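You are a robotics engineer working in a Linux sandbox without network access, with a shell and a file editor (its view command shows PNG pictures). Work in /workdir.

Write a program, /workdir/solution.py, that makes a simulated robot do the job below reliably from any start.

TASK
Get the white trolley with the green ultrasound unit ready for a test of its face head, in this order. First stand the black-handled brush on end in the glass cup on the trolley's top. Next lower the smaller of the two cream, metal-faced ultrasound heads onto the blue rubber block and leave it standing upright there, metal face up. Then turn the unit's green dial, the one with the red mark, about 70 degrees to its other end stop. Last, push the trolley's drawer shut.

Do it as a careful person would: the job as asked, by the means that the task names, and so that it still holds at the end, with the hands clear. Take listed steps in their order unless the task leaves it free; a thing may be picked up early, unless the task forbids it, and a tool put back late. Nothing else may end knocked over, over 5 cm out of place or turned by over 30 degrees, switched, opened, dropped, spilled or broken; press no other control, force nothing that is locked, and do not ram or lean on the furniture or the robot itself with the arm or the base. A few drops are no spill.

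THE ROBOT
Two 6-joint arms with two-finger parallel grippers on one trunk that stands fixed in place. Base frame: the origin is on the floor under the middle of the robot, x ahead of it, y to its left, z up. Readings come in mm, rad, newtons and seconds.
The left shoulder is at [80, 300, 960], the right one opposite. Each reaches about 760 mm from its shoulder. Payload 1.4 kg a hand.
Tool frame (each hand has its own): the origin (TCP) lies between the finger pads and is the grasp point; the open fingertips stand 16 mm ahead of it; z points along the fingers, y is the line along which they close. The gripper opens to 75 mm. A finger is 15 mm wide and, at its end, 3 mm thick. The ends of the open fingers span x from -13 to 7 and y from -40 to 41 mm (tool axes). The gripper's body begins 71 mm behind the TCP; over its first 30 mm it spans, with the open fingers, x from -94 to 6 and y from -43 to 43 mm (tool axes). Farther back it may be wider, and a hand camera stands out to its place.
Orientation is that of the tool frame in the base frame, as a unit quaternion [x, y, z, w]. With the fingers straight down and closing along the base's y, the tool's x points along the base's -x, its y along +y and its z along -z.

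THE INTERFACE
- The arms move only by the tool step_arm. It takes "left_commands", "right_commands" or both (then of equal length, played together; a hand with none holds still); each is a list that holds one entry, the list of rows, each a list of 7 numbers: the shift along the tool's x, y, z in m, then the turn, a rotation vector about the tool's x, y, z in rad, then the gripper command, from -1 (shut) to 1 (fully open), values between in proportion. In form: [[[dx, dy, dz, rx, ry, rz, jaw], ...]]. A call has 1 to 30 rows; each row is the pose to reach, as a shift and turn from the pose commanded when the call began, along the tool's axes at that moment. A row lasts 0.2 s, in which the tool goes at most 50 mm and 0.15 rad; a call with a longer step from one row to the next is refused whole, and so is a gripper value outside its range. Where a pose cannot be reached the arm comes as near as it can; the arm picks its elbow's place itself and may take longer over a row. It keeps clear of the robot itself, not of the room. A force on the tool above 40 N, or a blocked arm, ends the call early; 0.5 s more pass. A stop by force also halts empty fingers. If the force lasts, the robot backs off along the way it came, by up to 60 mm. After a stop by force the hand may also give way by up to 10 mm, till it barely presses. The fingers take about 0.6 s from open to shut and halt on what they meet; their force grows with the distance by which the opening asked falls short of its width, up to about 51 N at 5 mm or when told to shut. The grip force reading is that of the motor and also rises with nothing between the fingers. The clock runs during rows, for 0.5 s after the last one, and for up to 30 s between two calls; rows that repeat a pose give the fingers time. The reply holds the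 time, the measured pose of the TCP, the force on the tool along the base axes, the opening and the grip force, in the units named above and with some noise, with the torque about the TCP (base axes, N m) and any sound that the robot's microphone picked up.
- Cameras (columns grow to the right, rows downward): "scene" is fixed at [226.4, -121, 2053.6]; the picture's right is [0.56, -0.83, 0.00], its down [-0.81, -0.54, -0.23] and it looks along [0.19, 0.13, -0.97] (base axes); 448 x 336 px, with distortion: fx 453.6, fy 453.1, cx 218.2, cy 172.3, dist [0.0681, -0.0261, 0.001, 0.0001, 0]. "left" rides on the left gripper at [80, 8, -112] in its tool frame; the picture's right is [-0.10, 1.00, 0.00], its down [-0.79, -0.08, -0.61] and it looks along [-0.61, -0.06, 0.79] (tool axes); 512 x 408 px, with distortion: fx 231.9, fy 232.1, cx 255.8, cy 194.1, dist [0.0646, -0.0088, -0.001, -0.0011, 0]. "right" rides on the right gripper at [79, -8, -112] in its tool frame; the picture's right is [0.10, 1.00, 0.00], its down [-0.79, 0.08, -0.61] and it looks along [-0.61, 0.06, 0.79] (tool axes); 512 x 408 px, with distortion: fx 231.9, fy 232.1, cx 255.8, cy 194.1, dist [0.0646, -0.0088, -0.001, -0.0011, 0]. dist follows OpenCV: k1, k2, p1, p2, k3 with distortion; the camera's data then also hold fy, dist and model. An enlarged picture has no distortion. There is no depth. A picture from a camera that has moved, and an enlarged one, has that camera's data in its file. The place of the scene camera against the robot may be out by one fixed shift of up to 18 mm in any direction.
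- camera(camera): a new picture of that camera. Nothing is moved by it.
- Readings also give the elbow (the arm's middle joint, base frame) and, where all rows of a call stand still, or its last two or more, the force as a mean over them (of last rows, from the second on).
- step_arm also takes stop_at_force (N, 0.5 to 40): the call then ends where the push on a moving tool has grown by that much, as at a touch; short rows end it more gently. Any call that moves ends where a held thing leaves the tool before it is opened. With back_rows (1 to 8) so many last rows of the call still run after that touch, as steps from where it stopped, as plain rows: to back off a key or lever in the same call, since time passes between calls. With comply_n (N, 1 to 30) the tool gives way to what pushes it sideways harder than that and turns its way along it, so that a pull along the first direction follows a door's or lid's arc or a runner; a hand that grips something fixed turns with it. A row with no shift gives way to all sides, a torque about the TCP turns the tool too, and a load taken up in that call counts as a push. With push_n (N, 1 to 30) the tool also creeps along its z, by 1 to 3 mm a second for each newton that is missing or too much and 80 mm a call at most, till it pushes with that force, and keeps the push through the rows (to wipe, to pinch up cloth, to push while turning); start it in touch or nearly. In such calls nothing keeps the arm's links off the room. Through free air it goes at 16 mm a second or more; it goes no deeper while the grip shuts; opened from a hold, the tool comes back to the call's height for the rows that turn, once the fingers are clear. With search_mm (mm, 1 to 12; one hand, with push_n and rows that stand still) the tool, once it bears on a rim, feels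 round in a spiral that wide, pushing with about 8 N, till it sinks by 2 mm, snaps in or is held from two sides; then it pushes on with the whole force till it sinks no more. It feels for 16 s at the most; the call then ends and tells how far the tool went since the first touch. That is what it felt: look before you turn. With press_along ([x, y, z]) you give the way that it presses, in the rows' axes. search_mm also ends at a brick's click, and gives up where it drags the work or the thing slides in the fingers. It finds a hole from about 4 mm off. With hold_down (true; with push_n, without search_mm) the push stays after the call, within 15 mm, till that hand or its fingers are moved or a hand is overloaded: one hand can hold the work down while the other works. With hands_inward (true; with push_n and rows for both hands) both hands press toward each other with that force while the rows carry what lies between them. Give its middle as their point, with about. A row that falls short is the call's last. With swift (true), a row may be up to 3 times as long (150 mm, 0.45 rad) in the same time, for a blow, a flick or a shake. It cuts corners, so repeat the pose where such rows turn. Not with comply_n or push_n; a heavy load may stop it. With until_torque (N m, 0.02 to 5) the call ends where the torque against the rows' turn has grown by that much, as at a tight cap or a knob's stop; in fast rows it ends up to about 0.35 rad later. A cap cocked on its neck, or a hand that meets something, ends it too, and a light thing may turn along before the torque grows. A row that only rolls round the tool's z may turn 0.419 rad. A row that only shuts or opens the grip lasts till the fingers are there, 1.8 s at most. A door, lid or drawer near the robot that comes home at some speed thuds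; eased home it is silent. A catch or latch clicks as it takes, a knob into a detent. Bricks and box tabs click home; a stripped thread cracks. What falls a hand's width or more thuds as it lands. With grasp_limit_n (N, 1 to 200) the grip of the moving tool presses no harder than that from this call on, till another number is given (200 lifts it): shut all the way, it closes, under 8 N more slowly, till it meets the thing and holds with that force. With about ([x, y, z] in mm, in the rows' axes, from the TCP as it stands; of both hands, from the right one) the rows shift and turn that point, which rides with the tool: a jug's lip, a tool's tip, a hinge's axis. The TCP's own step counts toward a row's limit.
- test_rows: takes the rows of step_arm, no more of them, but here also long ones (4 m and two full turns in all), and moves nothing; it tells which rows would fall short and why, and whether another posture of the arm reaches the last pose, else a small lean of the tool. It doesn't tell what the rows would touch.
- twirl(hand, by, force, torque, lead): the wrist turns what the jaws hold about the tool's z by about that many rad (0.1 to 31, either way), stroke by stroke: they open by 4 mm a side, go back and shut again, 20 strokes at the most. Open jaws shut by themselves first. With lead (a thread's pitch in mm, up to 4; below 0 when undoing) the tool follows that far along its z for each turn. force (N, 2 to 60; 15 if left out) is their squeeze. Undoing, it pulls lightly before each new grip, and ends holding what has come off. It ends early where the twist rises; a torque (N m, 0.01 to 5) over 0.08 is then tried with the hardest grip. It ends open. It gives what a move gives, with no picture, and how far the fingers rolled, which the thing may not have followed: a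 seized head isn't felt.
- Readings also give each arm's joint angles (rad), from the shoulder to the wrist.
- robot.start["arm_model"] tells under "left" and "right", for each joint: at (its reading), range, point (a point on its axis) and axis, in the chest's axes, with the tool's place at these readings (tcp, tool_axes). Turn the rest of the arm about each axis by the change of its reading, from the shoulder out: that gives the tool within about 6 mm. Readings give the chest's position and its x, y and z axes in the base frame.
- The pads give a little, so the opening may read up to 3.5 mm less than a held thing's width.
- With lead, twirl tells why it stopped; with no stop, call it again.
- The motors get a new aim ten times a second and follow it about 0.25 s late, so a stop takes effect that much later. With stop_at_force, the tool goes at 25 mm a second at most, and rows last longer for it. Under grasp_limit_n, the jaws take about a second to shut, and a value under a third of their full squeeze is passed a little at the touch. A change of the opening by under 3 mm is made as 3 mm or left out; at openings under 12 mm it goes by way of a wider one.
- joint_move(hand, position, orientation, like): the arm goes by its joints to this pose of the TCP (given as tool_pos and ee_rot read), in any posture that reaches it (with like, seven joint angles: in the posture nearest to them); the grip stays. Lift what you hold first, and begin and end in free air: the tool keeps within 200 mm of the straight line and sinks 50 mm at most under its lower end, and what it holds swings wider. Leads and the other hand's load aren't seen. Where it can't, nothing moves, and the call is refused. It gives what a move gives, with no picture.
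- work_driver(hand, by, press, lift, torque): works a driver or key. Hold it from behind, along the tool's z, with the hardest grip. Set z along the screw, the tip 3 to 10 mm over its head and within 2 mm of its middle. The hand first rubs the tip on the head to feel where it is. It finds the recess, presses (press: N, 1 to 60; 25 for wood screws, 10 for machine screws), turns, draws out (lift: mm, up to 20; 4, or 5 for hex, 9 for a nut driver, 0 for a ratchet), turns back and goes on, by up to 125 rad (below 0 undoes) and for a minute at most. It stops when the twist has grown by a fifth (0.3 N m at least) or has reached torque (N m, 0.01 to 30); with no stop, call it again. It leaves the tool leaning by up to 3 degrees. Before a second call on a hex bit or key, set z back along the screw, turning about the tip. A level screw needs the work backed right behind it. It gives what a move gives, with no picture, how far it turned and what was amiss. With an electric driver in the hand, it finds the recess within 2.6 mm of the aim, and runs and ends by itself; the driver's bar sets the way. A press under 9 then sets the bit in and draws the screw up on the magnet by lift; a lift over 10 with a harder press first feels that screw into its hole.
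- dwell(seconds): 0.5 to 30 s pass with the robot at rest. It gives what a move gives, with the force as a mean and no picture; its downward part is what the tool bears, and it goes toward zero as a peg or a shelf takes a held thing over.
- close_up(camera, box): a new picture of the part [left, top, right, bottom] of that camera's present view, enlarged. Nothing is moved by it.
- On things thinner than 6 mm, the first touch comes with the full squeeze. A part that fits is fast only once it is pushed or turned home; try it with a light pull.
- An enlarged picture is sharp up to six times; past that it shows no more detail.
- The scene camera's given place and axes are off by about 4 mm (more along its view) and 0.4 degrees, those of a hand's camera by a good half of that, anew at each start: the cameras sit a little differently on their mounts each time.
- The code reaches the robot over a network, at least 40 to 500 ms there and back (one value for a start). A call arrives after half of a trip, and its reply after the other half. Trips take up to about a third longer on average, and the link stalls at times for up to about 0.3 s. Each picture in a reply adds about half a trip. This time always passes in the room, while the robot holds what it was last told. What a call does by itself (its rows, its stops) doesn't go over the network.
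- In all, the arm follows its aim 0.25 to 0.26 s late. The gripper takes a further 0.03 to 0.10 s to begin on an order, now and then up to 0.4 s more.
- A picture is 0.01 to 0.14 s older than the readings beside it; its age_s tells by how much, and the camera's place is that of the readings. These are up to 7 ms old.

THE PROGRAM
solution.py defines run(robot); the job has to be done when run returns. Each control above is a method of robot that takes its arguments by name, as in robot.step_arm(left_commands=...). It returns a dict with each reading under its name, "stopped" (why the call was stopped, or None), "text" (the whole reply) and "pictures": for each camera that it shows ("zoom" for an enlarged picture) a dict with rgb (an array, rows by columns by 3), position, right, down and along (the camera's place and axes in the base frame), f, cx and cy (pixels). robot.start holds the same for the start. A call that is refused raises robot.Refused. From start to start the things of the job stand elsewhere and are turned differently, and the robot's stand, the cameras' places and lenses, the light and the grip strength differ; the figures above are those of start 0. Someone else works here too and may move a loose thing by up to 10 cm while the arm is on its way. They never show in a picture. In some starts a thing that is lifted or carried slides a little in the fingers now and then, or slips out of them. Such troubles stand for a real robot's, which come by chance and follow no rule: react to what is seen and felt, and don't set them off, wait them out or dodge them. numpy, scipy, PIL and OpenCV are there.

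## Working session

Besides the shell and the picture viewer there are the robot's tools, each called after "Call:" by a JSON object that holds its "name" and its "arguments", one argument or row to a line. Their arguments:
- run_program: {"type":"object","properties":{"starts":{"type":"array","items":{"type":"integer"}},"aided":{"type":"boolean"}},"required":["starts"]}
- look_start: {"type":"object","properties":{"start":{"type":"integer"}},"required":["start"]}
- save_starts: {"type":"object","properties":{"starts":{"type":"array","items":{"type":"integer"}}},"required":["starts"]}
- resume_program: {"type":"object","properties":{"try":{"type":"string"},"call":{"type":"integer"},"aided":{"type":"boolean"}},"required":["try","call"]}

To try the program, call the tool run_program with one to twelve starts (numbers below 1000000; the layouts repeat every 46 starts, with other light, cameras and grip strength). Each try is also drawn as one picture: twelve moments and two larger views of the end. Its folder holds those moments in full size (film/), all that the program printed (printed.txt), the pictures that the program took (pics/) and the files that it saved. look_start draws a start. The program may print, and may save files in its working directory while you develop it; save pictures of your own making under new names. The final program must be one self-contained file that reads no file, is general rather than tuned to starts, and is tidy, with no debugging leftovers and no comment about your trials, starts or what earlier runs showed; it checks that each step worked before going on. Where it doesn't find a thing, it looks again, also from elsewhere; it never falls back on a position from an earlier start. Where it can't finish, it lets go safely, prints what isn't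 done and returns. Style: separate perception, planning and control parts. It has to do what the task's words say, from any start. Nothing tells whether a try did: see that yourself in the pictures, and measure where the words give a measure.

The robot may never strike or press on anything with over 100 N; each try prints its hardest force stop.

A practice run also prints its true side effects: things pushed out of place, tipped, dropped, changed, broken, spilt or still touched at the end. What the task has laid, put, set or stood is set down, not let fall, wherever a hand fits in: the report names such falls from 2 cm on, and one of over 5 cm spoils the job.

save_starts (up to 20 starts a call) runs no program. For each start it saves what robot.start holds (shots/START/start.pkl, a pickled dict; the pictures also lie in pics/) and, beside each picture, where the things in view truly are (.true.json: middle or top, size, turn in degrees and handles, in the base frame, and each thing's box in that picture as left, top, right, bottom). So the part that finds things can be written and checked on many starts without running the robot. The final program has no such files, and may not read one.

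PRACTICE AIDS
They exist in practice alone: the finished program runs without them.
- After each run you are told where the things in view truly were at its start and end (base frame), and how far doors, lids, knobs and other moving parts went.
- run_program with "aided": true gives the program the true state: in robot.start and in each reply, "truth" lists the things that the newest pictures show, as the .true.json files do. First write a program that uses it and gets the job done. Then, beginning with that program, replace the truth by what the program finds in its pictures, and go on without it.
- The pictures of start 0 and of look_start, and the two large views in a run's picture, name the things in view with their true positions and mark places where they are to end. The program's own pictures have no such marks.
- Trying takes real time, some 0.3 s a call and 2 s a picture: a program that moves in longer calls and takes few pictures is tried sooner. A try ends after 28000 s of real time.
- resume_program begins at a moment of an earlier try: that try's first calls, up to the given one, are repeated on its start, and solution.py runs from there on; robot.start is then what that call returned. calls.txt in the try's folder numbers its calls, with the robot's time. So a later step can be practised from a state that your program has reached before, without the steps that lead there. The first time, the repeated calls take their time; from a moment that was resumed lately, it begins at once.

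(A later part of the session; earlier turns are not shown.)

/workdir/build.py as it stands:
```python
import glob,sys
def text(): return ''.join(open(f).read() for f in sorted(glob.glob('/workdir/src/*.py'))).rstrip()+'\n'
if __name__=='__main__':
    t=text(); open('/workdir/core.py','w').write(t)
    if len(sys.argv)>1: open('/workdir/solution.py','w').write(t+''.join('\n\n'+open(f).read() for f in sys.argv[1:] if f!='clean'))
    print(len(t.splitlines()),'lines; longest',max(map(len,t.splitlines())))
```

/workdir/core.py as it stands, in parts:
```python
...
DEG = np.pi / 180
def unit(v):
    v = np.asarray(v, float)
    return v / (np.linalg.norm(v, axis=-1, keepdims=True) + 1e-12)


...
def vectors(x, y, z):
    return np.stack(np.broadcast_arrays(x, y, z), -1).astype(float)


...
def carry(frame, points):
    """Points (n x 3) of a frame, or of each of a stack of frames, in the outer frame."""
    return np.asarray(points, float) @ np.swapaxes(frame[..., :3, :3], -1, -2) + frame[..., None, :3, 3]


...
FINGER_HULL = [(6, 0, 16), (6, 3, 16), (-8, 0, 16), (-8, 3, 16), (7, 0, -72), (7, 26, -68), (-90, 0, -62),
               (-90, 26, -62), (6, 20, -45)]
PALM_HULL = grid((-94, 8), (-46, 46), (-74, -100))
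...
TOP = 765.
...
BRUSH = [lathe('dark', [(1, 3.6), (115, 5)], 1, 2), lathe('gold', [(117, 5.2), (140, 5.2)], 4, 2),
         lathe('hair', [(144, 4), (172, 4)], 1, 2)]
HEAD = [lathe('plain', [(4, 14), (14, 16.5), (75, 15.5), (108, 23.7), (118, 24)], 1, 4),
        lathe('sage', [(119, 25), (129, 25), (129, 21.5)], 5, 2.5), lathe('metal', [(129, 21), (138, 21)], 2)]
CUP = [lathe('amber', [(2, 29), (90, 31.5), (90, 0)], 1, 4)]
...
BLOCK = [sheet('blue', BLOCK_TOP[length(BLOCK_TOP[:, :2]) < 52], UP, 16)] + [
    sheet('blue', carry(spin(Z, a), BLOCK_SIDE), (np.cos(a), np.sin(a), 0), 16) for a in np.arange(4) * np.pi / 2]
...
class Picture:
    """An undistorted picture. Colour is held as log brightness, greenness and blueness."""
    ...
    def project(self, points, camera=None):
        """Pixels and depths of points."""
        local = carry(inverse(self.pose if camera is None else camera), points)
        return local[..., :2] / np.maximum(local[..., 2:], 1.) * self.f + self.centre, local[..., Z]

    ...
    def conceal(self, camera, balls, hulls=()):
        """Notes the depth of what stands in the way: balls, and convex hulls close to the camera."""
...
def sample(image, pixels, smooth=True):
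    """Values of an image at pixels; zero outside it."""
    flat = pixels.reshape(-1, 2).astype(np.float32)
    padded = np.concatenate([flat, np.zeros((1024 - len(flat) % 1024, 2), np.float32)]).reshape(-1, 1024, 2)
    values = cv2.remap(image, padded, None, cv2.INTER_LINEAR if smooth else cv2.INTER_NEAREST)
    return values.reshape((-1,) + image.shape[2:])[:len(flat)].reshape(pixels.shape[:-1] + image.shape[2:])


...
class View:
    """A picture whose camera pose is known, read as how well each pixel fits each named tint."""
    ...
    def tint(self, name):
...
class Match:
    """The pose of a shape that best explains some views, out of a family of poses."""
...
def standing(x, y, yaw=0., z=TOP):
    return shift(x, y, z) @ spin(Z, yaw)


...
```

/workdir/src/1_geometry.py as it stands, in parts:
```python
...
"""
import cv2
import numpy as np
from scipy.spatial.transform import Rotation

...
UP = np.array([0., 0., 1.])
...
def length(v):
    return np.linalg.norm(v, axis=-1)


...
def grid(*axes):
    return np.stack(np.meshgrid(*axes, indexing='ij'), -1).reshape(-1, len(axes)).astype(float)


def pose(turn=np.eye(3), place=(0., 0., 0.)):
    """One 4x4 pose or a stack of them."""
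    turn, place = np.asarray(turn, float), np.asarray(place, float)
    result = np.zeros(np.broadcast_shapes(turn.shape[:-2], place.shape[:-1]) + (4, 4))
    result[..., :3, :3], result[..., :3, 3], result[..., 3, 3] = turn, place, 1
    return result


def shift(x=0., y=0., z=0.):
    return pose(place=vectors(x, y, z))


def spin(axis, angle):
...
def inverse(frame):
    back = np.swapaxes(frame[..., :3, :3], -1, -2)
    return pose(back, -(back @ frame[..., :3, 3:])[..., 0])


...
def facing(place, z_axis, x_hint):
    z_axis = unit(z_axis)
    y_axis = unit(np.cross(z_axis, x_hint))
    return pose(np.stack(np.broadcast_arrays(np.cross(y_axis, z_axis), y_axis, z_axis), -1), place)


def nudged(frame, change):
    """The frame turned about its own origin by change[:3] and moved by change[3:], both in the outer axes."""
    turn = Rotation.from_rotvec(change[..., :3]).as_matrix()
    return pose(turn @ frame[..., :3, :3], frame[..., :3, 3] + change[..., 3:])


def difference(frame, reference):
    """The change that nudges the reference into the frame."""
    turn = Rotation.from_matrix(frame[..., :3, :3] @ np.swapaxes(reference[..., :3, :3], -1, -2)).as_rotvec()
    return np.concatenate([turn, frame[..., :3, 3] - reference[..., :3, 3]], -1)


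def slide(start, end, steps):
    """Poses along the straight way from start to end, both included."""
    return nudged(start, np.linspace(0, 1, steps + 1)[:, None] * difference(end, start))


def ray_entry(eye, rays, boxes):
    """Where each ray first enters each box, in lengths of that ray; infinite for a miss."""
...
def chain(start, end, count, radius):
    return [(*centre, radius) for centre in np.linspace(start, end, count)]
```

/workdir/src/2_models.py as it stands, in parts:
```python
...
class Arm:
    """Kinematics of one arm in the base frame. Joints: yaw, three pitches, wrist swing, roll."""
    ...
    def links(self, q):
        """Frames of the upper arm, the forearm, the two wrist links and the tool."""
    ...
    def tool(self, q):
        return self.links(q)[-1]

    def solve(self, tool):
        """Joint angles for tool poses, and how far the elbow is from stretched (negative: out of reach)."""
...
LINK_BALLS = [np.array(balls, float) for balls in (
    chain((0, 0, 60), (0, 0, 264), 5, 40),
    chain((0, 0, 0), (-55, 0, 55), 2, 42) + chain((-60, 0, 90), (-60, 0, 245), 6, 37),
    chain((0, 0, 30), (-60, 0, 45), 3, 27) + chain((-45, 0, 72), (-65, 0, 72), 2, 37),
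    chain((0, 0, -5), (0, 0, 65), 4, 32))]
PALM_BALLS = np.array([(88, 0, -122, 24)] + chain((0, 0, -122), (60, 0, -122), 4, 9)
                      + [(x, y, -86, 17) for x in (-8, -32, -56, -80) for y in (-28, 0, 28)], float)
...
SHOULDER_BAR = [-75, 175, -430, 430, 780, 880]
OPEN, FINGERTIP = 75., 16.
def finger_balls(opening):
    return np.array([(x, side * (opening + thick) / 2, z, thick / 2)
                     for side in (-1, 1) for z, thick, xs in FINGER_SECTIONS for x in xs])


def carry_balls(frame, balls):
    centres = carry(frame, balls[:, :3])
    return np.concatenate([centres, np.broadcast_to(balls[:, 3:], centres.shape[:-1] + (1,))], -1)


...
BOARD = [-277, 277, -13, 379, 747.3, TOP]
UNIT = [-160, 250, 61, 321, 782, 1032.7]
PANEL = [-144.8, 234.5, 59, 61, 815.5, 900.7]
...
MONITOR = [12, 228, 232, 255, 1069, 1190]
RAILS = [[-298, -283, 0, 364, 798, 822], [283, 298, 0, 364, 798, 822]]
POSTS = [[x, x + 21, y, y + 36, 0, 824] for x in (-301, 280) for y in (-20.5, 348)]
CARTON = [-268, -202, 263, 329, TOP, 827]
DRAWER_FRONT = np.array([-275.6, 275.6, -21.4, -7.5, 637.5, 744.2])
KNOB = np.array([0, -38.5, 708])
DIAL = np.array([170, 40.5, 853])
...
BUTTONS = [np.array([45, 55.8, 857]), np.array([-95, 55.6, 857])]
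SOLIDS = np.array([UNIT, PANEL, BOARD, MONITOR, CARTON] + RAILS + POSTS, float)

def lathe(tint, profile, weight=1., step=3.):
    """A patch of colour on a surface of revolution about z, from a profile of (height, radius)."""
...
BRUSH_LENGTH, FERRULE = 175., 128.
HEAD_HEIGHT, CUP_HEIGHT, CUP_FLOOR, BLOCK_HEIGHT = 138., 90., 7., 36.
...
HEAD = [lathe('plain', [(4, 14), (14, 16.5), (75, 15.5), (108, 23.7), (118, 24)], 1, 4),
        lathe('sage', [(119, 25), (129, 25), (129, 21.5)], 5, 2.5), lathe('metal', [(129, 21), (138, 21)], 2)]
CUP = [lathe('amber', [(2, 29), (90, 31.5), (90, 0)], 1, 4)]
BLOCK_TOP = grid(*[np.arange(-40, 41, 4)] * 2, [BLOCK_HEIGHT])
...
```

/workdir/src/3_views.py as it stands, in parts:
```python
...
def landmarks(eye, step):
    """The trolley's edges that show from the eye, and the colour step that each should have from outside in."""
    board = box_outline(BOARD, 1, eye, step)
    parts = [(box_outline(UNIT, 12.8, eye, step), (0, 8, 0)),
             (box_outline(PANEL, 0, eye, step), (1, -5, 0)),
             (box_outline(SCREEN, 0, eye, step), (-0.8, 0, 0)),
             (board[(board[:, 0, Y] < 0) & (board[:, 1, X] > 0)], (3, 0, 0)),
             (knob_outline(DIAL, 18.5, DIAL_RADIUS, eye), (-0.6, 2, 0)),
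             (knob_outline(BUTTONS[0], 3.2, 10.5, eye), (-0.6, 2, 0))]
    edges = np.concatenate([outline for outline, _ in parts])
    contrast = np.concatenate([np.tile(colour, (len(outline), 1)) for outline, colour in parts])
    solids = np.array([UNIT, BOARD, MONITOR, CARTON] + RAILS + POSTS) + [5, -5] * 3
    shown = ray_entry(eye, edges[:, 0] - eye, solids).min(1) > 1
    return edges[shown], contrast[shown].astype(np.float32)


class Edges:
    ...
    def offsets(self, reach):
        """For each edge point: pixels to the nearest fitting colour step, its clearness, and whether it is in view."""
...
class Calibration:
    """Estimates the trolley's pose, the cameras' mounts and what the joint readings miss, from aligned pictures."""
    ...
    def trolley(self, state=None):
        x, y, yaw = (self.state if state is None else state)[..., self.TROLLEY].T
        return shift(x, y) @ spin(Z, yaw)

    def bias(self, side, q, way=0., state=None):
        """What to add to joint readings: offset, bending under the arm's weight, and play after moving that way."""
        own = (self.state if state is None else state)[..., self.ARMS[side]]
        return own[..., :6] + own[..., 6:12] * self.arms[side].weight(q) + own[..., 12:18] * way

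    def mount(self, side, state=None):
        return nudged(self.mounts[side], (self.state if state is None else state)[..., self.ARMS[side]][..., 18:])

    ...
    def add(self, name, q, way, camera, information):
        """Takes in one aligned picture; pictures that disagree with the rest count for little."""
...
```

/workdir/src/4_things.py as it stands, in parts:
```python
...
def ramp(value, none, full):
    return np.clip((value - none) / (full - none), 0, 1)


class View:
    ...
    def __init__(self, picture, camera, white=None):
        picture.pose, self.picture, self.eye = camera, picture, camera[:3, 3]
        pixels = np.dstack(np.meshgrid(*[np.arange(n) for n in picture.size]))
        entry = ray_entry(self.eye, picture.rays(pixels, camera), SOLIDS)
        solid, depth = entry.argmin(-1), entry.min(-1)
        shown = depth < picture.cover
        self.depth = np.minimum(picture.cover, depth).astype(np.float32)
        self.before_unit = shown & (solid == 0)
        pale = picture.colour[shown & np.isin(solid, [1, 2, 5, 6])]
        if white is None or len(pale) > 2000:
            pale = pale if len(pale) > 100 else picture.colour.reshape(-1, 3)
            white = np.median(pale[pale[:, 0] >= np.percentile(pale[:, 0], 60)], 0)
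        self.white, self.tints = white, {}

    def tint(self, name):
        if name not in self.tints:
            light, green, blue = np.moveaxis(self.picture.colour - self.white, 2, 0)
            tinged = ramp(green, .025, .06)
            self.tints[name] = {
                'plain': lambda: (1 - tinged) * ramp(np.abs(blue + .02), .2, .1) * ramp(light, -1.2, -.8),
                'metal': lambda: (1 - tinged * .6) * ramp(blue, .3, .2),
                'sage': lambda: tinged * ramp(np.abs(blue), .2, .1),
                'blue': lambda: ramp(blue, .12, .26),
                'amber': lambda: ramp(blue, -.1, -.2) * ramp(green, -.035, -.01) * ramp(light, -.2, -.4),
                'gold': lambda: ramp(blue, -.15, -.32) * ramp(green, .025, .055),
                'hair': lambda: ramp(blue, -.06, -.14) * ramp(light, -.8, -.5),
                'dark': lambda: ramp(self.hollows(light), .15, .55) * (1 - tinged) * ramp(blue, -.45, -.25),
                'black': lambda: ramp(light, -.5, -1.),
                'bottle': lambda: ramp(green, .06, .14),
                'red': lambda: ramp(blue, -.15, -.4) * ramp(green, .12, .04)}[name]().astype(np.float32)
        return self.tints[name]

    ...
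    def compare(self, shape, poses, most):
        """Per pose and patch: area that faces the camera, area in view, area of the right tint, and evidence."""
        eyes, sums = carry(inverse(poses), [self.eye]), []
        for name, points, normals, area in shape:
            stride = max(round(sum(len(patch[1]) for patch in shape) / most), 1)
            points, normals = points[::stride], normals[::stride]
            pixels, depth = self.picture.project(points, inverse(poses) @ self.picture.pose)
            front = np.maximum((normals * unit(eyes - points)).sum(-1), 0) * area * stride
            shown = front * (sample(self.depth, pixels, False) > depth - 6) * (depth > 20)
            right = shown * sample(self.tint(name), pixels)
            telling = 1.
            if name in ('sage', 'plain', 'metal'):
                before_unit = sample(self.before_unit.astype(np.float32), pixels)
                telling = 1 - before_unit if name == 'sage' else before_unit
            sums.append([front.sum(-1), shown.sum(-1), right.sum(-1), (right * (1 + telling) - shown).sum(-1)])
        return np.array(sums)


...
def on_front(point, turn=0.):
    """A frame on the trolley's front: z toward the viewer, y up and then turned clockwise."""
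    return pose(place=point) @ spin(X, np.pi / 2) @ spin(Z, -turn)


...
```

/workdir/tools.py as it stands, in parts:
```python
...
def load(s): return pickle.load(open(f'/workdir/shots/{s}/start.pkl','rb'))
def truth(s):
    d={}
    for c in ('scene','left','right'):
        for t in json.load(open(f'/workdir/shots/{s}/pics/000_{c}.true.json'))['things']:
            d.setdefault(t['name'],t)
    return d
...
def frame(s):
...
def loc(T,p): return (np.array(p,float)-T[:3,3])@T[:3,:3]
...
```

```bash
cd /workdir; cat > t5.py <<'E'
from tools import *; from core import *
import core
np.set_printoptions(precision=1,suppress=True,linewidth=220)
def hulls(T,w): return [carry(T,PALM_HULL)]+[carry(T,(np.array(FINGER_HULL)+(0,w/2,0))*(1,k,1)) for k in(-1,1)]
fits=pickle.load(open('fits.pkl','rb')); rng=np.random.default_rng(0)
V={}
for (s,i),(side,p,C,M,ok) in fits.items():
    if not ok or i%2: continue
    pic=Picture(p); pic.conceal(M,np.zeros((0,4)),hulls(np.eye(4),75)); V.setdefault(s,[]).append(View(pic,C))
for s,vs in V.items():
    F=frame(s); t=truth(s)
    for n,sh in (('face ultrasound head',HEAD),('stick cup',CUP),('test block',BLOCK)):
        c=loc(F,t[n]['centre'])
        m=Match(vs,sh,lambda x,y,z:standing(x,y,0.,z),np.array([[c[0],c[1],TOP]]),(3,3,3),rng); print(s,n,m.values-[c[0],c[1],TOP],m.fit*100)
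    c=loc(F,t['mask brush']['centre']); yaw=np.radians(t['mask brush']['yaw'])-np.arctan2(F[1,0],F[0,0]); c=c+40.5*vectors(np.cos(yaw),np.sin(yaw),0)
    m=Match(vs,BRUSH,brush_at,np.array([[*c,yaw,0]]),(2,2,2,DEG,DEG),rng); print(s,'brush',(m.values-[*c,yaw,0])*[1,1,1,57,57],m.fit*100)
    c=loc(F,t['face ultrasound head']['centre']); H=standing(c[0],c[1]); a=np.arange(60)*np.pi/30
    prof=[]
    for z in np.arange(108,140,2.):
        P=carry(H,vectors(24.5*np.cos(a),24.5*np.sin(a),z)); N=vectors(np.cos(a),np.sin(a),0); val=[]
        for v in vs:
            uv,d=v.picture.project(P); ok=((N*unit(v.eye-P)).sum(1)>0.6)&(sample(v.depth,uv)>d); val+=list(sample(v.tint('sage'),uv)[ok])
        prof.append('%d:%d'%(z,100*np.mean(val)))
    print(*prof)
E
python t5.py
```

```text
0 face ultrasound head [-0.5  1.9  0.5] [98.5 92.2 88. ]
0 stick cup [ 0.3  8.1 -0.5] [59.1]
0 test block [ 0.7  0.6 -1.9] [77.3]
0 brush [-0.3  0.5 -0.1 -0.1  0.2] [86.4 66.8 97.1]
108:0 110:0 112:0 114:0 116:0 118:9 120:79 122:99 124:100 126:99 128:97 130:89 132:74 134:47 136:23 138:5
2 face ultrasound head [-0.7  1.4 -0. ] [97.1 88.8 88. ]
2 stick cup [ 0.3  7.9 -0.6] [67.6]
2 test block [-1.3  0.2 -2. ] [71.5]
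2 brush [ 0.3  1.5 -1.6  0.4 -0.3] [95.3 63.9 95.6]
108:0 110:0 112:0 114:2 116:18 118:38 120:86 122:99 124:99 126:99 128:97 130:86 132:54 134:20 136:8 138:10
19 face ultrasound head [ 1.  -0.5  1.9] [98.8 87.3 88.7]
19 stick cup [1.5 7.  0.9] [74.3]
19 test block [-0.9 -0.7  1.8] [93.5]
19 brush [-2.3  1.3 -1.2  0.6 -0.7] [92.  55.4 91.5]
108:0 110:0 112:0 114:0 116:0 118:2 120:40 122:96 124:100 126:100 128:99 130:95 132:73 134:37 136:10 138:3
```

```bash
cd /workdir; python - <<'E'
import re
s=open('src/2_models.py').read()
s=s.replace("CARTON = [-268, -202, 263, 329, TOP, 827]\n","")
s=s.replace("SOLIDS = np.array([UNIT, PANEL, BOARD, MONITOR, CARTON] + RAILS + POSTS, float)","SOLIDS = np.array([UNIT, PANEL, BOARD] + RAILS + POSTS + [MONITOR], float)")
s=s.replace("CUP = [lathe('amber', [(2, 29), (90, 31.5), (90, 0)], 1, 4)]","CUP = [lathe('amber', [(2, 29), (90, 31.5), (90, 0)], 1, 4), lathe('clear', [(0, 39), (5, 35)], 3, 4)]")
s=s.replace("[(119, 25), (129, 25), (129, 21.5)], 5, 2.5), lathe('metal', [(129, 21), (138, 21)], 2)","[(119, 25), (130, 25), (130, 22)], 5, 2.5), lathe('metal', [(131, 21), (138, 21)], 2)")
open('src/2_models.py','w').write(s)
s=open('src/3_views.py').read()
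s=s.replace("solids = np.array([UNIT, BOARD, MONITOR, CARTON] + RAILS + POSTS) + [5, -5] * 3","solids = np.array([UNIT, BOARD, MONITOR] + RAILS + POSTS) + [5, -5] * 3")
open('src/3_views.py','w').write(s)
s=open('src/4_things.py').read()
s=s.replace("""        pixels = np.dstack(np.meshgrid(*[np.arange(n) for n in picture.size]))
        entry = ray_entry(self.eye, picture.rays(pixels, camera), SOLIDS)
""","""        self.rays = picture.rays(np.dstack(np.meshgrid(*[np.arange(n) for n in picture.size])), camera)
        entry = ray_entry(self.eye, self.rays, SOLIDS)
""")
s=s.replace("np.isin(solid, [1, 2, 5, 6])]","(solid >= 1) & (solid <= 4)]")
s=s.replace("self.before_unit = shown & (solid == 0)","self.before_unit = (shown & (solid == 0)).astype(np.float32)")
s=s.replace("sample(self.before_unit.astype(np.float32), pixels)","sample(self.before_unit, pixels)")
s=s.replace("""    def tint(self, name):""","""    def behind(self, boxes):
        \"\"\"The same view, with what lies behind these boxes left out.\"\"\"
        view = copy.copy(self)
        if len(boxes):
            view.depth = np.minimum(self.depth, ray_entry(self.eye, self.rays, boxes).min(-1)).astype(np.float32)
        return view

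    def tint(self, name):""")
s=s.replace("""                'gold':""","""                'clear': lambda: 1 - self.tint('amber'),
                'gold':""")
open('src/4_things.py','w').write(s)
s=open('src/1_geometry.py').read()
s=s.replace("import cv2\nimport numpy as np\n","import copy\nfrom collections import namedtuple\n\nimport cv2\nimport numpy as np\nfrom scipy.sparse.csgraph import dijkstra\n")
s=s.replace('''    """Poses along the straight way from start to end, both included."""
    return nudged(start, np.linspace(0, 1, steps + 1)[:, None] * difference(end, start))''','''    """Poses along the straight way from start to end, both included; for stacks, along the second axis."""
    change = difference(end, start)[..., None, :] * np.linspace(0, 1, steps + 1)[:, None]
    return nudged(start[..., None, :, :], change)''')
s=s.replace("turn = Rotation.from_rotvec(change[..., :3]).as_matrix()","turn = Rotation.from_rotvec(change[..., :3].reshape(-1, 3)).as_matrix().reshape(change.shape[:-1] + (3, 3))")
s=s.replace('''    turn = Rotation.from_matrix(frame[..., :3, :3] @ np.swapaxes(reference[..., :3, :3], -1, -2)).as_rotvec()
    return np.concatenate([turn, frame[..., :3, 3] - reference[..., :3, 3]], -1)''','''    turn = frame[..., :3, :3] @ np.swapaxes(reference[..., :3, :3], -1, -2)
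    moved = frame[..., :3, 3] - reference[..., :3, 3]
    return np.concatenate([Rotation.from_matrix(turn.reshape(-1, 3, 3)).as_rotvec().reshape(moved.shape), moved], -1)''')
open('src/1_geometry.py','w').write(s)
E
cat > src/5_planning.py <<'E'
# ======================================================================================================================
# Planning
# ======================================================================================================================

Plan = namedtuple('Plan', 'cost index tools joints clearance')


def post(x, y, low, high, radius, half=0.):
    """An obstacle: a box with its upright sides pushed out by a radius."""
    return [x - half, x + half, y - half, y + half, low, high, radius]


def obstacles(things, drawer):
    """What the arms keep clear of, by name, from the known poses of things and how far the drawer is out."""
    room = {
        'board': [[-280, 280, -14, 380, 0, TOP, 0]],
        'unit': [[-148, 238, 73, 309, TOP, 1033, 12], PANEL + [0]] + [post(b[X], 63, 846, 868, 0, 8) for b in BUTTONS],
        'dial': [[159, 181, 40, 59, 842, 864, 0]],
        'frame': [[-301, -280, -21, 385, 0, 825, 0], [280, 301, -21, 385, 0, 825, 0],
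                  [-155, 235, 205, 290, 1033, 1195, 0], [-280, -160, 255, 380, TOP, 835, 0]],
        'drawer': [[-276, 276, DRAWER_FRONT[2] - drawer, -14, 637, 745, 0]],
        'knob': [[-15, 15, KNOB[Y] - drawer, -14, 693, 723, 0]],
        'surroundings': [[-3000, 3000, 430, 3000, 0, 3000, 0], [380, 3000, -3000, 3000, 0, 3000, 0],
                         [-3000, 3000, -3000, 3000, 0, 590, 0]]}
    for name, frame in things.items():
        x, y, z = frame[:3, 3]
        if name == 'cup':
            room[name] = [post(x, y, z, z + CUP_HEIGHT, 32)]
        elif name == 'block':
            room[name] = [post(x, y, z, z + BLOCK_HEIGHT, 20, 28)]
        else:
            balls = carry_balls(frame, BRUSH_BALLS if name == 'brush' else HEAD_BALLS)
            room[name] = [post(x, y, z - r * .7, z + r * .7, r) for x, y, z, r in balls]
    return room


class Planner:
    """Reach, clearance and routes of one arm, in true joint angles and the trolley's frame."""

    def __init__(self, arm, calibration, room, others, opening=OPEN, load=np.zeros((0, 4))):
        self.arm, self.calibration, self.trolley = arm, calibration, calibration.trolley()
        self.names = np.array([name for name, solids in room.items() for _ in solids])
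        self.solids = np.array([solid for solids in room.values() for solid in solids], np.float32)
        self.others = others
        fingers = finger_balls(opening)
        self.balls = LINK_BALLS + [np.concatenate([PALM_BALLS, fingers, load])]
        self.contact = np.r_[np.zeros(sum(map(len, LINK_BALLS)) + len(PALM_BALLS), bool), fingers[:, Z] > -35,
                             np.ones(len(load), bool)]

    def tools(self, q):
        return inverse(self.trolley) @ self.arm.tool(q)

    def joints(self, tools):
        """Joint angles for tool poses, and how much (rad) is left to the nearest limit."""
        q, bend = self.arm.solve(self.trolley @ tools)
        read = q - self.calibration.offsets(self.arm.side)
        spare = np.minimum(np.minimum(q, read) - self.arm.low, self.arm.high - np.maximum(q, read)).min(-1)
        return q, np.minimum(spare - 0.04, (bend - 0.25) / 2)

    def body(self, q):
        """The arm's balls."""
        back = inverse(self.trolley)
        return np.concatenate([carry_balls(back @ link, b) for link, b in zip(self.arm.links(q), self.balls)], -2)

    def clearance(self, q, touching=()):
        """The least gap to anything; fingertips and load may meet what is named as touching."""
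        balls = self.body(q).astype(np.float32)
        centres, radii = balls[..., :3], balls[..., 3]
        gaps = solid_gaps(centres, self.solids) - radii[..., None]
        gaps[..., np.outer(self.contact, np.isin(self.names, touching))] = 1e3
        arm_count, camera = len(LINK_BALLS[0]) + len(LINK_BALLS[1]), centres[..., sum(map(len, LINK_BALLS)), None, :]
        own = length(centres[..., :arm_count, :] - camera) - radii[..., :arm_count] - PALM_BALLS[0, 3]
        bar = solid_gaps(carry(self.trolley, centres), np.array([SHOULDER_BAR + [0]]))[..., 0] - radii
        least = np.minimum(gaps.min((-1, -2)), np.minimum(own.min(-1) + 15, bar[..., 5:].min(-1)))
        if len(self.others):
            apart = length(centres[..., ::3, None, :] - self.others[:, :3].astype(np.float32)) - self.others[:, 3]
            least = np.minimum(least, (apart - radii[..., ::3, None]).min((-1, -2)) - 20)
        return least

    def best(self, paths, costs, least, ample, touching=()):
        """The cheapest of many tool paths that can be reached and stay clear; tight ones cost more."""
        q, spare = self.joints(paths)
        spare = np.where((np.abs(np.diff(q, axis=1)) < 0.7).all((1, 2)), spare.min(1), -1)
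        costs = costs + 12 * np.maximum(0.15 - spare, 0)
        order, plan = np.argsort(np.where(spare > 0, costs, np.inf))[:min((spare > 0).sum(), 2400)], None
        for first in range(0, len(order), 60):
            batch = order[first:first + 60]
            if plan and costs[batch[0]] >= plan.cost:
                break
            clear = self.clearance(q[batch], touching).min(1)
            total = np.where(clear > least, costs[batch] + 3 * ramp(clear, ample, least) ** 2, np.inf)
            k = total.argmin()
            if total[k] < (plan.cost if plan else np.inf):
                plan = Plan(total[k], batch[k], paths[batch[k]], q[batch[k]], clear[k])
        return plan

    def route(self, start, goal, margin, rng):
        """Joint waypoints from start to goal that keep the margin, except close to tight ends; None if none."""
        ends = np.array([start, goal])
        room = np.minimum(self.clearance(ends), margin) - 4

        def free(q):
            needed = np.minimum((room + 40 * length(q[:, None] - ends)).min(1), margin)
            return self.clearance(q) > needed

        def passable(a, b):
            q = np.linspace(a, b, int(np.abs(b - a).sum() / 0.04) + 2)
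            return free(q[::6]).all() and free(q).all()

        if passable(start, goal):
            return ends
        away = np.repeat(self.tools(ends), 60, 0) @ shift(z=-rng.uniform(0, 120, 120))
        away, spare = self.joints(shift(*rng.normal((0, 0, 70), 50, (120, 3)).T) @ away)
        between = start + rng.uniform(size=(400, 6)) * (goal - start) + rng.normal(size=(400, 6)) * 0.45
        nodes = np.r_[away[spare > 0], between[self.joints(self.tools(between))[1] > 0.05]]
        nodes = np.r_[ends, nodes[self.clearance(nodes) > margin][:160]]
        cost, checked = length((nodes[:, None] - nodes) * [1.5, 1.5, 1.2, .8, .8, .5]) + 0.15, set()
        for _ in range(600):
            before = dijkstra(cost, indices=1, return_predecessors=True)[1]
            if before[0] < 0:
                break
            way = [0]
            while way[-1] != 1:
                way.append(before[way[-1]])
            for a, b in zip(way, way[1:]):
                if (a, b) not in checked and not passable(nodes[a], nodes[b]):
                    cost[a, b] = cost[b, a] = np.inf
                    break
                checked.add((a, b))
            else:
                return nodes[way]
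        return None


def solid_gaps(points, solids):
    """Signed distance of points from each obstacle."""
    out = [np.maximum(solids[:, 2 * k] - points[..., k, None], points[..., k, None] - solids[:, 2 * k + 1])
           for k in (X, Y, Z)]
    flat = np.hypot(np.maximum(out[X], 0), np.maximum(out[Y], 0)) + np.minimum(np.maximum(out[X], out[Y]), 0)
    flat -= solids[:, 6]
    return np.hypot(np.maximum(flat, 0), np.maximum(out[Z], 0)) + np.minimum(np.maximum(flat, out[Z]), 0)


def in_sight(eyes, targets, boxes, balls):
    """For each eye and target: whether no box and no ball is between them."""
    rays = targets - eyes[:, None]
    seen = np.array([ray_entry(eye, ray, boxes).min(-1) > 0.97 for eye, ray in zip(eyes, rays)])
    to_balls = (balls[:, :3] - eyes[:, None])[:, None]
    along = np.clip((to_balls * rays[:, :, None]).sum(-1) / (rays ** 2).sum(-1)[..., None], 0, 1)
    return seen & (length(to_balls - along[..., None] * rays[:, :, None]) > balls[:, 3]).all(-1)


def plan_view(planner, now, targets, boxes, margin, avoid, rng, distance=(200, 420)):
    """A pose from which the hand's camera sees the targets past its own fingers, unlike the poses to avoid."""
    count, middle = 5000, targets.mean(0)
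    azimuth, rise = rng.uniform(0, 2 * np.pi, count), rng.uniform(15 * DEG, 75 * DEG, count)
    back = vectors(np.cos(azimuth) * np.cos(rise), np.sin(azimuth) * np.cos(rise), np.sin(rise))
    cameras = facing(middle + back * rng.uniform(*distance, (count, 1)), -back, rng.normal(size=(count, 3)))
    cameras = cameras @ spin(X, -rng.uniform(18, 28, count) * DEG)
    tools = cameras @ inverse(planner.calibration.mount(planner.arm.side))
    q, spare = planner.joints(tools)
    if not (spare > 0.05).any():
        return None
    cameras, tools, q = cameras[spare > 0.05], tools[spare > 0.05], q[spare > 0.05]

    def seen(points):
        local = carry(inverse(cameras), points)
        across, down = np.moveaxis(local[..., :2] / np.maximum(local[..., 2:], 1), -1, 0)
        framed = (np.abs(across) < 0.95) & (np.abs(down) < 0.75) & ((down < -0.17) | (np.abs(across) > 0.75))
        return (framed & in_sight(cameras[:, :3, 3], points, boxes, planner.others)).mean(1)

    marks = np.r_[grid(PANEL[:2], [55], PANEL[4:]), grid(UNIT[:2], [55], (790, 1030)), [[45, 50, 857]]]
    costs = 12 * (1 - seen(targets)) + 4 * (1 - seen(marks)) + 0.4 * length(q - now)
    costs += length(cameras[:, :3, 3] - middle) / 300
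    for earlier in avoid:
        costs += 3 * np.exp(-length(q - earlier) ** 2 / 0.7)
    return planner.best(tools[:, None], costs, margin, margin + 15)


BRUSH_GRIP, BRUSH_OPENING, HEAD_OPENING, DIAL_OPENING = 108., 28., 70., 36.


def brush_end(bristles_down):
    """The brush's frame moved to the end that goes into the cup."""
    return shift(z=BRUSH_LENGTH) @ spin(X, np.pi) if bristles_down else np.eye(4)


def plan_brush_pick(planner, brush, bristles_down, tilt, flip):
    """Down onto a lying brush, the fingers tilted toward the end that goes into the cup."""
    lean = np.arange(-35, 36, 5) * DEG
    axis = brush @ brush_end(bristles_down) @ shift(z=BRUSH_GRIP)
    axis = facing(axis[:3, 3], axis[:3, Z], -UP) @ spin(Z, lean)
    hand = spin(Y, np.pi / 2 + tilt) @ spin(Z, flip) @ shift(x=1, z=-FINGERTIP)
    lowest = carry(axis @ hand, grid((-8, 6), (-8, 8), [FINGERTIP]))[..., Z].min(1)
    grasps = axis @ shift(x=(lowest - axis[:, Z, 3] + 5) / np.cos(lean)) @ hand
    above = pose(place=70 * unit(UP - grasps[:, :3, Z])) @ grasps
    costs = (lean / (14 * DEG)) ** 2
    return planner.best(slide(above, grasps, 3), costs, 4, 20, ('board', 'brush', 'drawer'))


def plan_brush_place(planner, cup, held):
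    """Down into the cup, to where the brush leans away from the block. Held: its lower end in the tool's frame."""
    azimuth, lean, roll = grid(np.arange(0, 181, 30), (6, 13, 20), np.arange(0, 360, 15)).T * DEG
    turn = spin(Z, azimuth) @ spin(Y, lean) @ spin(Z, roll)
    foot = cup @ spin(Z, azimuth) @ shift(x=-45 * np.tan(lean), z=CUP_FLOOR + 3)
    above = cup @ shift(z=CUP_HEIGHT + 30) @ turn @ inverse(held)
    inside = pose(place=foot[:, :3, 3]) @ turn @ inverse(held)
    paths = np.concatenate([slide(above, inside, 3), (inside @ shift(z=-60))[:, None]], 1)
    costs = ((azimuth - np.pi / 2) / (80 * DEG)) ** 2 + ((lean - 12 * DEG) / (10 * DEG)) ** 2
    return planner.best(paths, costs, 4, 20)


def plan_brush(planners, brush, cup):
    """The arm, the end that goes down and the way to pick it up, such that it can then be put into the cup."""
    options = []
    for bristles_down in (False, True):
        for planner in planners:
            for tilt, flip in grid(np.arange(0, 41, 10) * DEG, (0, np.pi)):
                pick = plan_brush_pick(planner, brush, bristles_down, tilt, flip)
                if pick:
                    held = inverse(pick.tools[-1]) @ brush @ brush_end(bristles_down)
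                    place = plan_brush_place(planner, cup, held)
                    if place:
                        cost = pick.cost + place.cost + (tilt / (35 * DEG)) ** 2 + 6 * bristles_down
                        options.append((cost, planner.arm.side, bristles_down, pick, place))
        if options and min(option[0] for option in options) < 7:
            break
    return min(options, key=lambda option: option[0])[1:] if options else None


def plan_head_carry(planner, head, block, held):
    """The upright head up, round the unit's corner, over the block and down on it, then the hand back."""
    turn = np.arange(-90, 91, 15) * DEG
    start, goal = head[:3, 3], block[:3, 3] + BLOCK_HEIGHT * UP
    corner = np.array([min(start[X], UNIT[0] - 45), start[Y]])
    high = max(start[Z], goal[Z]) + 16
    stops = [(start, 0), ((*start[:2], high), 0), ((*corner, high), .5), ((*goal[:2], high), 1), (goal, 1)]
    yaw = np.arctan2(head[Y, X], head[X, X])
    paths = np.stack([shift(*place) @ spin(Z, yaw + turn * part) @ inverse(held) for place, part in stops], 1)
    paths = np.concatenate([paths, paths[:, -1:] @ shift(z=-75)], 1)
    return planner.best(paths, (turn / (70 * DEG)) ** 2, 5, 20, ('head',))


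def plan_head(planners, head, block):
    """The arm and its way to take the standing head by its collar, such that it can then be set on the block."""
    azimuth, pitch, flip = grid(np.arange(0, 360, 15), (35, 45, 55, 65, 75), (0, 180)).T * DEG
    grasps = head @ shift(z=122) @ spin(Z, azimuth) @ spin(Y, np.pi / 2 + pitch) @ spin(Z, flip) @ shift(x=8, z=4)
    paths, options = slide(grasps @ shift(z=-85), grasps, 3), []
    for planner in planners:
        costs = ((pitch - 55 * DEG) / (25 * DEG)) ** 2
        for _ in range(8):
            pick = planner.best(paths, costs, 4, 20, ('head',))
            if not pick:
                break
            costs[pick.index] = 1e3
            place = plan_head_carry(planner, head, block, inverse(pick.tools[-1]) @ head)
            if place:
                options.append((pick.cost + place.cost, planner.arm.side, pick, place))
    return min(options, key=lambda option: option[0])[1:] if options else None


def plan_dial(planner, wanted):
    """In to pinch the dial, a clockwise stroke about its axis, as long as wanted if that can be had, and out."""
    roll, tilt, stroke, bite = grid(np.arange(0, 360, 10) * DEG, np.arange(-60, 61, 10) * DEG,
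                                    wanted * np.array([1, .7, .5, .35, .25]), (12, 8)).T
    reach = 7 * np.abs(np.sin(tilt)) * np.cos(tilt)
    hand = spin(X, np.pi) @ shift(z=bite - reach) @ spin(Y, tilt) @ shift(x=1, z=-FINGERTIP)
    turning = np.stack([on_front(DIAL, roll + stroke * part) @ hand for part in np.linspace(0, 1, 7)], 1)
    paths = np.concatenate([turning[:, :1] @ shift(z=-60), turning, turning[:, -1:] @ shift(z=-45)], 1)
    costs = (tilt / (25 * DEG)) ** 2 + 8 * (1 - stroke / wanted) + (12 - bite) / 4
    return planner.best(paths, costs, 2, 8, ('dial',))


def plan_drawer(planner, out):
    """Shut fingertips against the drawer's front, along with it and a little beyond its shut place."""
    x, swing, pitch, roll = grid([-220, -150, -90, -45, 45, 90], np.arange(-60, 61, 15) * DEG,
                                 np.arange(0, 61, 15) * DEG, np.arange(0, 360, 45) * DEG).T
    shut = shift(x, DRAWER_FRONT[2], 705) @ spin(Z, swing) @ spin(X, -np.pi / 2 - pitch) @ spin(Z, roll)
    shut = shut @ shift(z=-FINGERTIP)
    slant = np.arccos(shut[:, Y, Z])
    costs = (slant / (35 * DEG)) ** 2 + (x / 150) ** 2
    costs += np.where(planner.joints(shift(y=50) @ shut)[1] > 0, 0, 5)
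    costs += np.where(planner.joints(shift(y=-out - 40) @ shut)[1] > 0, 0, 1e3)
    return planner.best(slide(shift(y=-out - 40) @ shut, shut, 4), costs, 8, 25, ('drawer', 'board'))


E
python - <<'E'
s=open('/workdir/src/2_models.py').read()
s=s.rstrip()+'''
BRUSH_BALLS = np.array(chain((0, 0, 5), (0, 0, 169), 12, 6))
HEAD_BALLS = np.array(chain((0, 0, 15), (0, 0, 85), 4, 18) + [(0, 0, 105, 23), (0, 0, 121, 25)])


'''
open('/workdir/src/2_models.py','w').write(s)
s=open('/workdir/src/3_views.py').read()
s=s.replace("    def bias(self, side","    def offsets(self, side):\n        return self.state[self.ARMS[side]][:6]\n\n    def bias(self, side")
open('/workdir/src/3_views.py','w').write(s)
E
python build.py
cat > t6.py <<'E'
from tools import *; from core import *
import time,sys
np.set_printoptions(precision=0,suppress=True,linewidth=220)
rng=np.random.default_rng(0); arms={s:Arm(s) for s in('left','right')}
def things_of(s):
    t=truth(s); F=frame(s); c=lambda n: loc(F,t[n]['centre']); fy=np.arctan2(F[1,0],F[0,0])
    return dict(head=standing(*c('face ultrasound head')[:2]),cup=standing(*c('stick cup')[:2]),block=standing(*c('test block')[:2]),
      brush=shift(*c('mask brush'))@spin(Z,np.radians(t['mask brush']['yaw'])-fy)@spin(Y,np.pi/2)@shift(z=-87.5))
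def ang(T): z=T[:3,2]; return 'az%4d dn%3d'%(np.degrees(np.arctan2(z[1],z[0])),np.degrees(np.arcsin(-z[2])))
if __name__=='__main__':
  for s in (map(int,sys.argv[1:]) if len(sys.argv)>1 else range(46)):
    F=frame(s); th=things_of(s); cal=Calibration(F,arms,{}); no=np.zeros((0,4))
    P=lambda w,th,d=100:[Planner(a,cal,obstacles(th,d),no,w) for a in arms.values()]
    t0=time.time(); line='%2d b%s '%(s,th['brush'][:2,3]+th['brush'][:2,2]*108)+'%+d '%np.sign(th['brush'][0,2])
    r=plan_brush(P(BRUSH_OPENING,th),th['brush'],th['cup'])
    if r:
        side,bd,pick,place=r; T=pick.tools[-1]; b=th['brush'][:3,2]
        line+='%s bd%d tilt%3d lean%3d cam%+d c%.1f/%2d; %s c%.1f/%2d'%(side[0],bd,np.degrees(np.arcsin(-T[:3,2]@b)).round(),np.degrees(np.arcsin(abs(T[2,1]))).round(),np.sign(T[:3,0]@b),pick.cost,pick.clearance,ang(place.tools[-1]),place.cost,place.clearance)
    else: line+='NONE'
    line+=' %.1fs'%(time.time()-t0); t0=time.time()
    th['brush']=th['cup']@shift(0,-22,7)@spin(X,-0.5)
    r=plan_head(P(HEAD_OPENING,th),th['head'],th['block'])
    line+=' | head %s '%th['head'][:2,3]+('%s %s c%.1f/%2d; %s c%.1f/%2d'%(r[0][0],ang(r[1].tools[-1]),r[1].cost,r[1].clearance,ang(r[2].tools[-1]),r[2].cost,r[2].clearance) if r else 'NONE')+' %.1fs'%(time.time()-t0)
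    if s in (0,2,15,18,19,41):
        th['head']=th['block']@shift(z=36)
        for p in P(DIAL_OPENING,th):
            r=plan_dial(p,88*DEG); line+='\n      dial '+p.arm.side+(' %s c%.1f/%d stroke %d'%(ang(r.tools[1]),r.cost,r.clearance,np.degrees(length(difference(r.tools[7],r.tools[1])[:3]))) if r else ' NONE')
        for p in P(0,th,0):
            r=plan_drawer(p,100); line+='\n      drawer '+p.arm.side+(' %s %s c%.1f/%d'%(r.tools[-1][:3,3],ang(r.tools[1]),r.cost,r.clearance) if r else ' NONE')
    print(line,flush=True)
E
python t6.py
```

```text
959 lines; longest 120
 0 b[80. 20.] -1 l bd0 tilt 40 lean 15 cam+1 c1.6/19; az -21 dn 30 c0.4/16 0.2s | head [-190.   10.] l az  29 dn 54 c0.0/20; az  14 dn 54 c0.0/20 0.3s
      dial left NONE
      dial right az  88 dn  9 c0.3/6 stroke 88
      drawer left [-52. -33. 713.] az  60 dn 29 c2.2/16
      drawer right [ 49. -36. 709.] az 105 dn 14 c0.5/24
 1 b[148.   9.] +1 r bd0 tilt 10 lean 25 cam-1 c3.2/28; az  86 dn 21 c0.9/13 0.2s | head [-190.   10.] l az  29 dn 54 c0.0/20; az  14 dn 54 c0.0/20 0.3s
 2 b[97.  8.] +1 r bd0 tilt 10 lean 20 cam-1 c2.0/25; az  79 dn 22 c0.2/16 0.1s | head [-190.   11.] l az  29 dn 54 c0.0/20; az  14 dn 54 c0.0/20 0.3s
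      dial left NONE
      dial right az  82 dn  6 c0.3/6 stroke 87
      drawer left [-97. -25. 719.] az  30 dn 59 c7.1/10
      drawer right [ 45. -37. 709.] az  90 dn 14 c0.4/24
 3 b[22. 15.] -1 r bd0 tilt  0 lean 25 cam-1 c3.3/17; az  34 dn  3 c0.9/19 0.2s | head [-161.    7.] l az  75 dn 54 c0.0/20; az  75 dn 54 c0.0/20 0.4s
 4 b[77. 16.] -1 r bd0 tilt 10 lean 30 cam-1 c4.9/14; az  87 dn 16 c1.7/10 0.2s | head [-190.   10.] l az  29 dn 54 c0.0/20; az  14 dn 54 c0.0/20 0.4s
 5 b[-39.   8.] +1 r bd0 tilt 20 lean 20 cam-1 c3.2/10; az  81 dn 23 c1.8/11 0.2s | head [-190.   10.] l az  29 dn 54 c0.0/20; az  14 dn 54 c0.0/20 0.3s
 6 b[-82.  12.] -1 r bd1 tilt-20 lean 15 cam+1 c1.6/14; az  85 dn 19 c1.5/15 0.3s | head [-190.   10.] l az  29 dn 54 c0.0/20; az  14 dn 54 c0.0/20 0.4s
 7 b[2. 1.] -1 l bd0 tilt 30 lean  5 cam+1 c0.3/16; az -26 dn 24 c0.4/14 0.2s | head [-190.   10.] l az  29 dn 54 c0.0/20; az  14 dn 54 c0.0/20 0.4s
 8 b[68. 11.] +1 r bd0 tilt 10 lean 20 cam-1 c2.4/14; az  79 dn 22 c0.3/15 0.2s | head [-190.   11.] l az  29 dn 54 c0.0/20; az  14 dn 54 c0.0/20 0.4s
 9 b[68. 10.] +1 r bd0 tilt 10 lean 20 cam-1 c2.3/14; az  92 dn 17 c1.2/12 0.1s | head [-97.  12.] l az  75 dn 54 c0.3/15; az  90 dn 54 c0.4/15 0.3s
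10 b[-77.  38.] -1 r bd1 tilt-10 lean 30 cam+1 c6.3/ 7; az  87 dn 16 c1.7/10 0.2s | head [-190.   10.] l az  29 dn 54 c0.0/20; az  14 dn 54 c0.0/20 0.4s
11 b[21.  8.] -1 r bd0 tilt 20 lean 20 cam-1 c2.7/21; az  87 dn 31 c0.2/18 0.2s | head [-190.   11.] l az  29 dn 54 c0.0/20; az  14 dn 54 c0.0/20 0.4s
12 b[ 9. 37.] +1 r bd0 tilt 10 lean 25 cam-1 c5.3/ 6; az  86 dn 21 c0.9/13 0.2s | head [-190.   10.] l az  29 dn 54 c0.0/20; az  14 dn 54 c0.0/20 0.4s
13 b[114.  21.] +1 r bd0 tilt  0 lean 25 cam-1 c4.2/10; az  84 dn 19 c1.0/14 0.1s | head [-130.   11.] r az  75 dn 45 c0.2/21; az  45 dn 45 c0.2/17 0.4s
14 b[99. 10.] -1 r bd0 tilt 10 lean 20 cam-1 c2.6/15; az  80 dn 17 c2.3/10 0.2s | head [-190.   10.] l az  29 dn 54 c0.0/20; az  14 dn 54 c0.0/20 0.4s
15 b[27. 11.] +1 l bd1 tilt-20 lean 10 cam-1 c0.7/15; az -27 dn 31 c3.6/ 5 0.1s | head [-216.    8.] l az   0 dn 54 c0.0/20; az   0 dn 54 c0.0/20 0.2s
      dial left az  50 dn -6 c8.8/7 stroke 30
      dial right NONE
      drawer left [-52. -33. 713.] az  60 dn 29 c1.8/19
      drawer right [-220.  -37.  709.] az  90 dn 14 c2.3/42
16 b[68. 11.] +1 l bd1 tilt-20 lean 10 cam-1 c1.2/20; az -26 dn 17 c0.8/14 0.1s | head [-190.   11.] l az  29 dn 54 c0.0/20; az  14 dn 54 c0.0/20 0.2s
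17 b[21. 16.] -1 r bd0 tilt 10 lean 25 cam-1 c4.0/11; az  81 dn 22 c1.6/11 0.2s | head [-190.   10.] l az  29 dn 54 c0.0/20; az  14 dn 54 c0.0/20 0.3s
18 b[-41.  29.] -1 r bd0 tilt  0 lean 25 cam-1 c4.6/ 9; az  50 dn 12 c3.4/ 4 0.3s | head [-190.   11.] l az  29 dn 54 c0.0/20; az  14 dn 54 c0.0/20 0.4s
      dial left NONE
      dial right az  80 dn  3 c0.3/6 stroke 88
      drawer left [-100.  -31.  713.] az  45 dn 29 c2.8/19
      drawer right [ 45. -37. 709.] az  90 dn 14 c0.3/24
19 b[68. 11.] +1 NONE 0.0s | head [-108.   14.] l az  59 dn 35 c1.3/12; az  59 dn 35 c0.7/12 0.2s
      dial left NONE
      dial right NONE
      drawer left [-101.  -32.  709.] az  45 dn 14 c2.2/25
      drawer right [-154.  -36.  709.] az  75 dn 14 c1.4/32
20 b[84.  6.] -1 r bd1 tilt  0 lean 30 cam+1 c4.7/17; az  44 dn 12 c0.7/13 0.1s | head [-132.   21.] r az  75 dn 45 c0.3/16; az  45 dn 45 c0.3/16 0.4s
21 b[105.   9.] -1 r bd0 tilt 10 lean 20 cam-1 c2.5/14; az  84 dn 15 c1.6/ 9 0.1s | head [-179.    5.] l az  29 dn 45 c0.2/21; az  29 dn 45 c0.0/21 0.3s
22 b[68. 10.] +1 r bd0 tilt 20 lean 25 cam-1 c4.5/16; az  82 dn 22 c2.0/17 0.1s | head [-190.   10.] l az  29 dn 54 c0.0/20; az  14 dn 54 c0.0/20 0.3s
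23 b[-19.   4.] +1 r bd0 tilt 10 lean 20 cam-1 c2.0/27; az  77 dn 19 c1.0/13 0.2s | head [-190.   10.] l az  29 dn 54 c0.0/20; az  14 dn 54 c0.0/20 0.4s
24 b[10. 13.] +1 l bd1 tilt-30 lean 30 cam-1 c4.8/15; az -33 dn 32 c1.6/18 0.1s | head [-190.   11.] l az  29 dn 54 c0.0/20; az  14 dn 54 c0.0/20 0.2s
25 b[-4. 17.] +1 r bd0 tilt 10 lean 25 cam-1 c3.2/18; az  86 dn 21 c0.9/13 0.1s | head [-190.   10.] l az  29 dn 54 c0.0/20; az  14 dn 54 c0.0/20 0.4s
26 b[135.  -6.] +1 r bd0 tilt  0 lean 20 cam-1 c2.0/34; az  93 dn 18 c2.4/ 9 0.1s | head [-101.   15.] l az  75 dn 35 c0.6/19; az  60 dn 35 c0.0/19 0.4s
27 b[82. 12.] +1 r bd0 tilt 20 lean 20 cam-1 c2.0/30; az  81 dn 23 c1.4/16 0.2s | head [-190.   10.] l az  29 dn 54 c0.0/20; az  14 dn 54 c0.0/20 0.4s
28 b[68. 11.] +1 r bd0 tilt  0 lean 25 cam-1 c4.2/27; az  98 dn 18 c1.6/11 0.1s | head [-97.  14.] r az  75 dn 35 c0.6/20; az  60 dn 35 c0.0/20 0.2s
29 b[68. -2.] -1 l bd0 tilt 40 lean  5 cam+1 c0.1/21; az -29 dn 34 c0.1/16 0.2s | head [-245.    5.] l az   0 dn 54 c0.0/20; az   0 dn 54 c0.0/20 0.4s
30 b[-65.   5.] -1 r bd0 tilt  0 lean 20 cam-1 c4.8/ 4; az  84 dn 19 c2.2/12 0.4s | head [-190.   10.] l az  29 dn 54 c0.0/20; az  14 dn 54 c0.0/20 0.3s
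31 b[111.  12.] -1 NONE 0.0s | head [-190.   11.] l az  29 dn 54 c0.0/20; az  14 dn 54 c0.0/20 0.3s
32 b[150.   5.] -1 r bd0 tilt 20 lean 20 cam-1 c2.9/16; az  86 dn 23 c1.0/18 0.1s | head [-190.   10.] l az  29 dn 54 c0.0/20; az  14 dn 54 c0.0/20 0.4s
33 b[57. 24.] -1 l bd0 tilt 40 lean 15 cam+1 c1.2/17; az -34 dn 42 c1.1/15 0.2s | head [-190.   10.] l az  29 dn 54 c0.0/20; az  14 dn 54 c0.0/20 0.4s
34 b[40. 19.] -1 l bd0 tilt 30 lean 25 cam+1 c5.2/ 6; az -27 dn 27 c0.4/18 0.2s | head [-190.   10.] l az  29 dn 54 c0.0/20; az  14 dn 54 c0.0/20 0.4s
35 b[116.   9.] +1 r bd0 tilt  0 lean 25 cam-1 c3.3/16; az  55 dn  7 c4.1/ 4 0.2s | head [-190.   10.] l az  29 dn 54 c0.0/20; az  14 dn 54 c0.0/20 0.4s
36 b[102.  18.] +1 r bd0 tilt  0 lean 25 cam-1 c4.3/10; az  84 dn 19 c1.0/14 0.1s | head [-131.   12.] r az  75 dn 45 c0.2/21; az  45 dn 45 c0.2/17 0.4s
37 b[68. 10.] +1 r bd0 tilt 10 lean 20 cam-1 c2.3/14; az  79 dn 15 c1.6/ 9 0.1s | head [-190.   10.] l az  29 dn 54 c0.0/20; az  14 dn 54 c0.0/20 0.4s
38 b[68. 11.] +1 r bd0 tilt 10 lean 20 cam-1 c2.4/14; az  79 dn 22 c0.0/18 0.1s | head [-117.   21.] r az  90 dn 45 c0.2/18; az  45 dn 45 c0.5/17 0.4s
39 b[ 8. 24.] -1 l bd0 tilt 30 lean 30 cam+1 c6.4/ 7; az -35 dn 40 c1.3/18 0.3s | head [-107.   21.] r az  90 dn 35 c0.6/21; az  60 dn 35 c0.2/21 0.4s
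40 b[ 2. 22.] -1 l bd0 tilt 30 lean 20 cam+1 c3.2/10; az -27 dn 31 c0.6/14 0.2s | head [-190.   10.] l az  29 dn 54 c0.0/20; az  14 dn 54 c0.0/20 0.4s
41 b[1. 0.] +1 r bd0 tilt 10 lean 15 cam-1 c1.7/12; az  90 dn 15 c1.7/ 9 0.2s | head [-190.   11.] l az  29 dn 54 c0.0/19; az  14 dn 54 c0.0/19 0.4s
      dial left NONE
      dial right az  81 dn  4 c0.3/6 stroke 87
      drawer left [-97. -33. 713.] az  60 dn 29 c2.0/19
      drawer right [ 45. -37. 709.] az  90 dn 14 c0.4/24
42 b[-42.  16.] -1 l bd0 tilt 20 lean 20 cam+1 c2.8/11; az -22 dn 32 c2.2/17 0.3s | head [-226.    5.] l az   0 dn 54 c0.0/20; az   0 dn 54 c0.0/20 0.4s
43 b[67. 24.] -1 r bd0 tilt 10 lean 30 cam-1 c4.6/18; az  91 dn 21 c0.5/14 0.2s | head [-122.    6.] l az  75 dn 45 c0.2/21; az  45 dn 45 c0.2/18 0.4s
44 b[134.  16.] +1 NONE 0.0s | head [-101.   15.] r az  75 dn 35 c0.6/19; az  60 dn 35 c0.0/19 0.3s
45 b[68. 10.] +1 r bd0 tilt 10 lean 20 cam-1 c2.3/14; az  92 dn 17 c1.2/12 0.1s | head [-122.    9.] l az  75 dn 45 c0.2/21; az  45 dn 45 c0.2/18 0.4s
```

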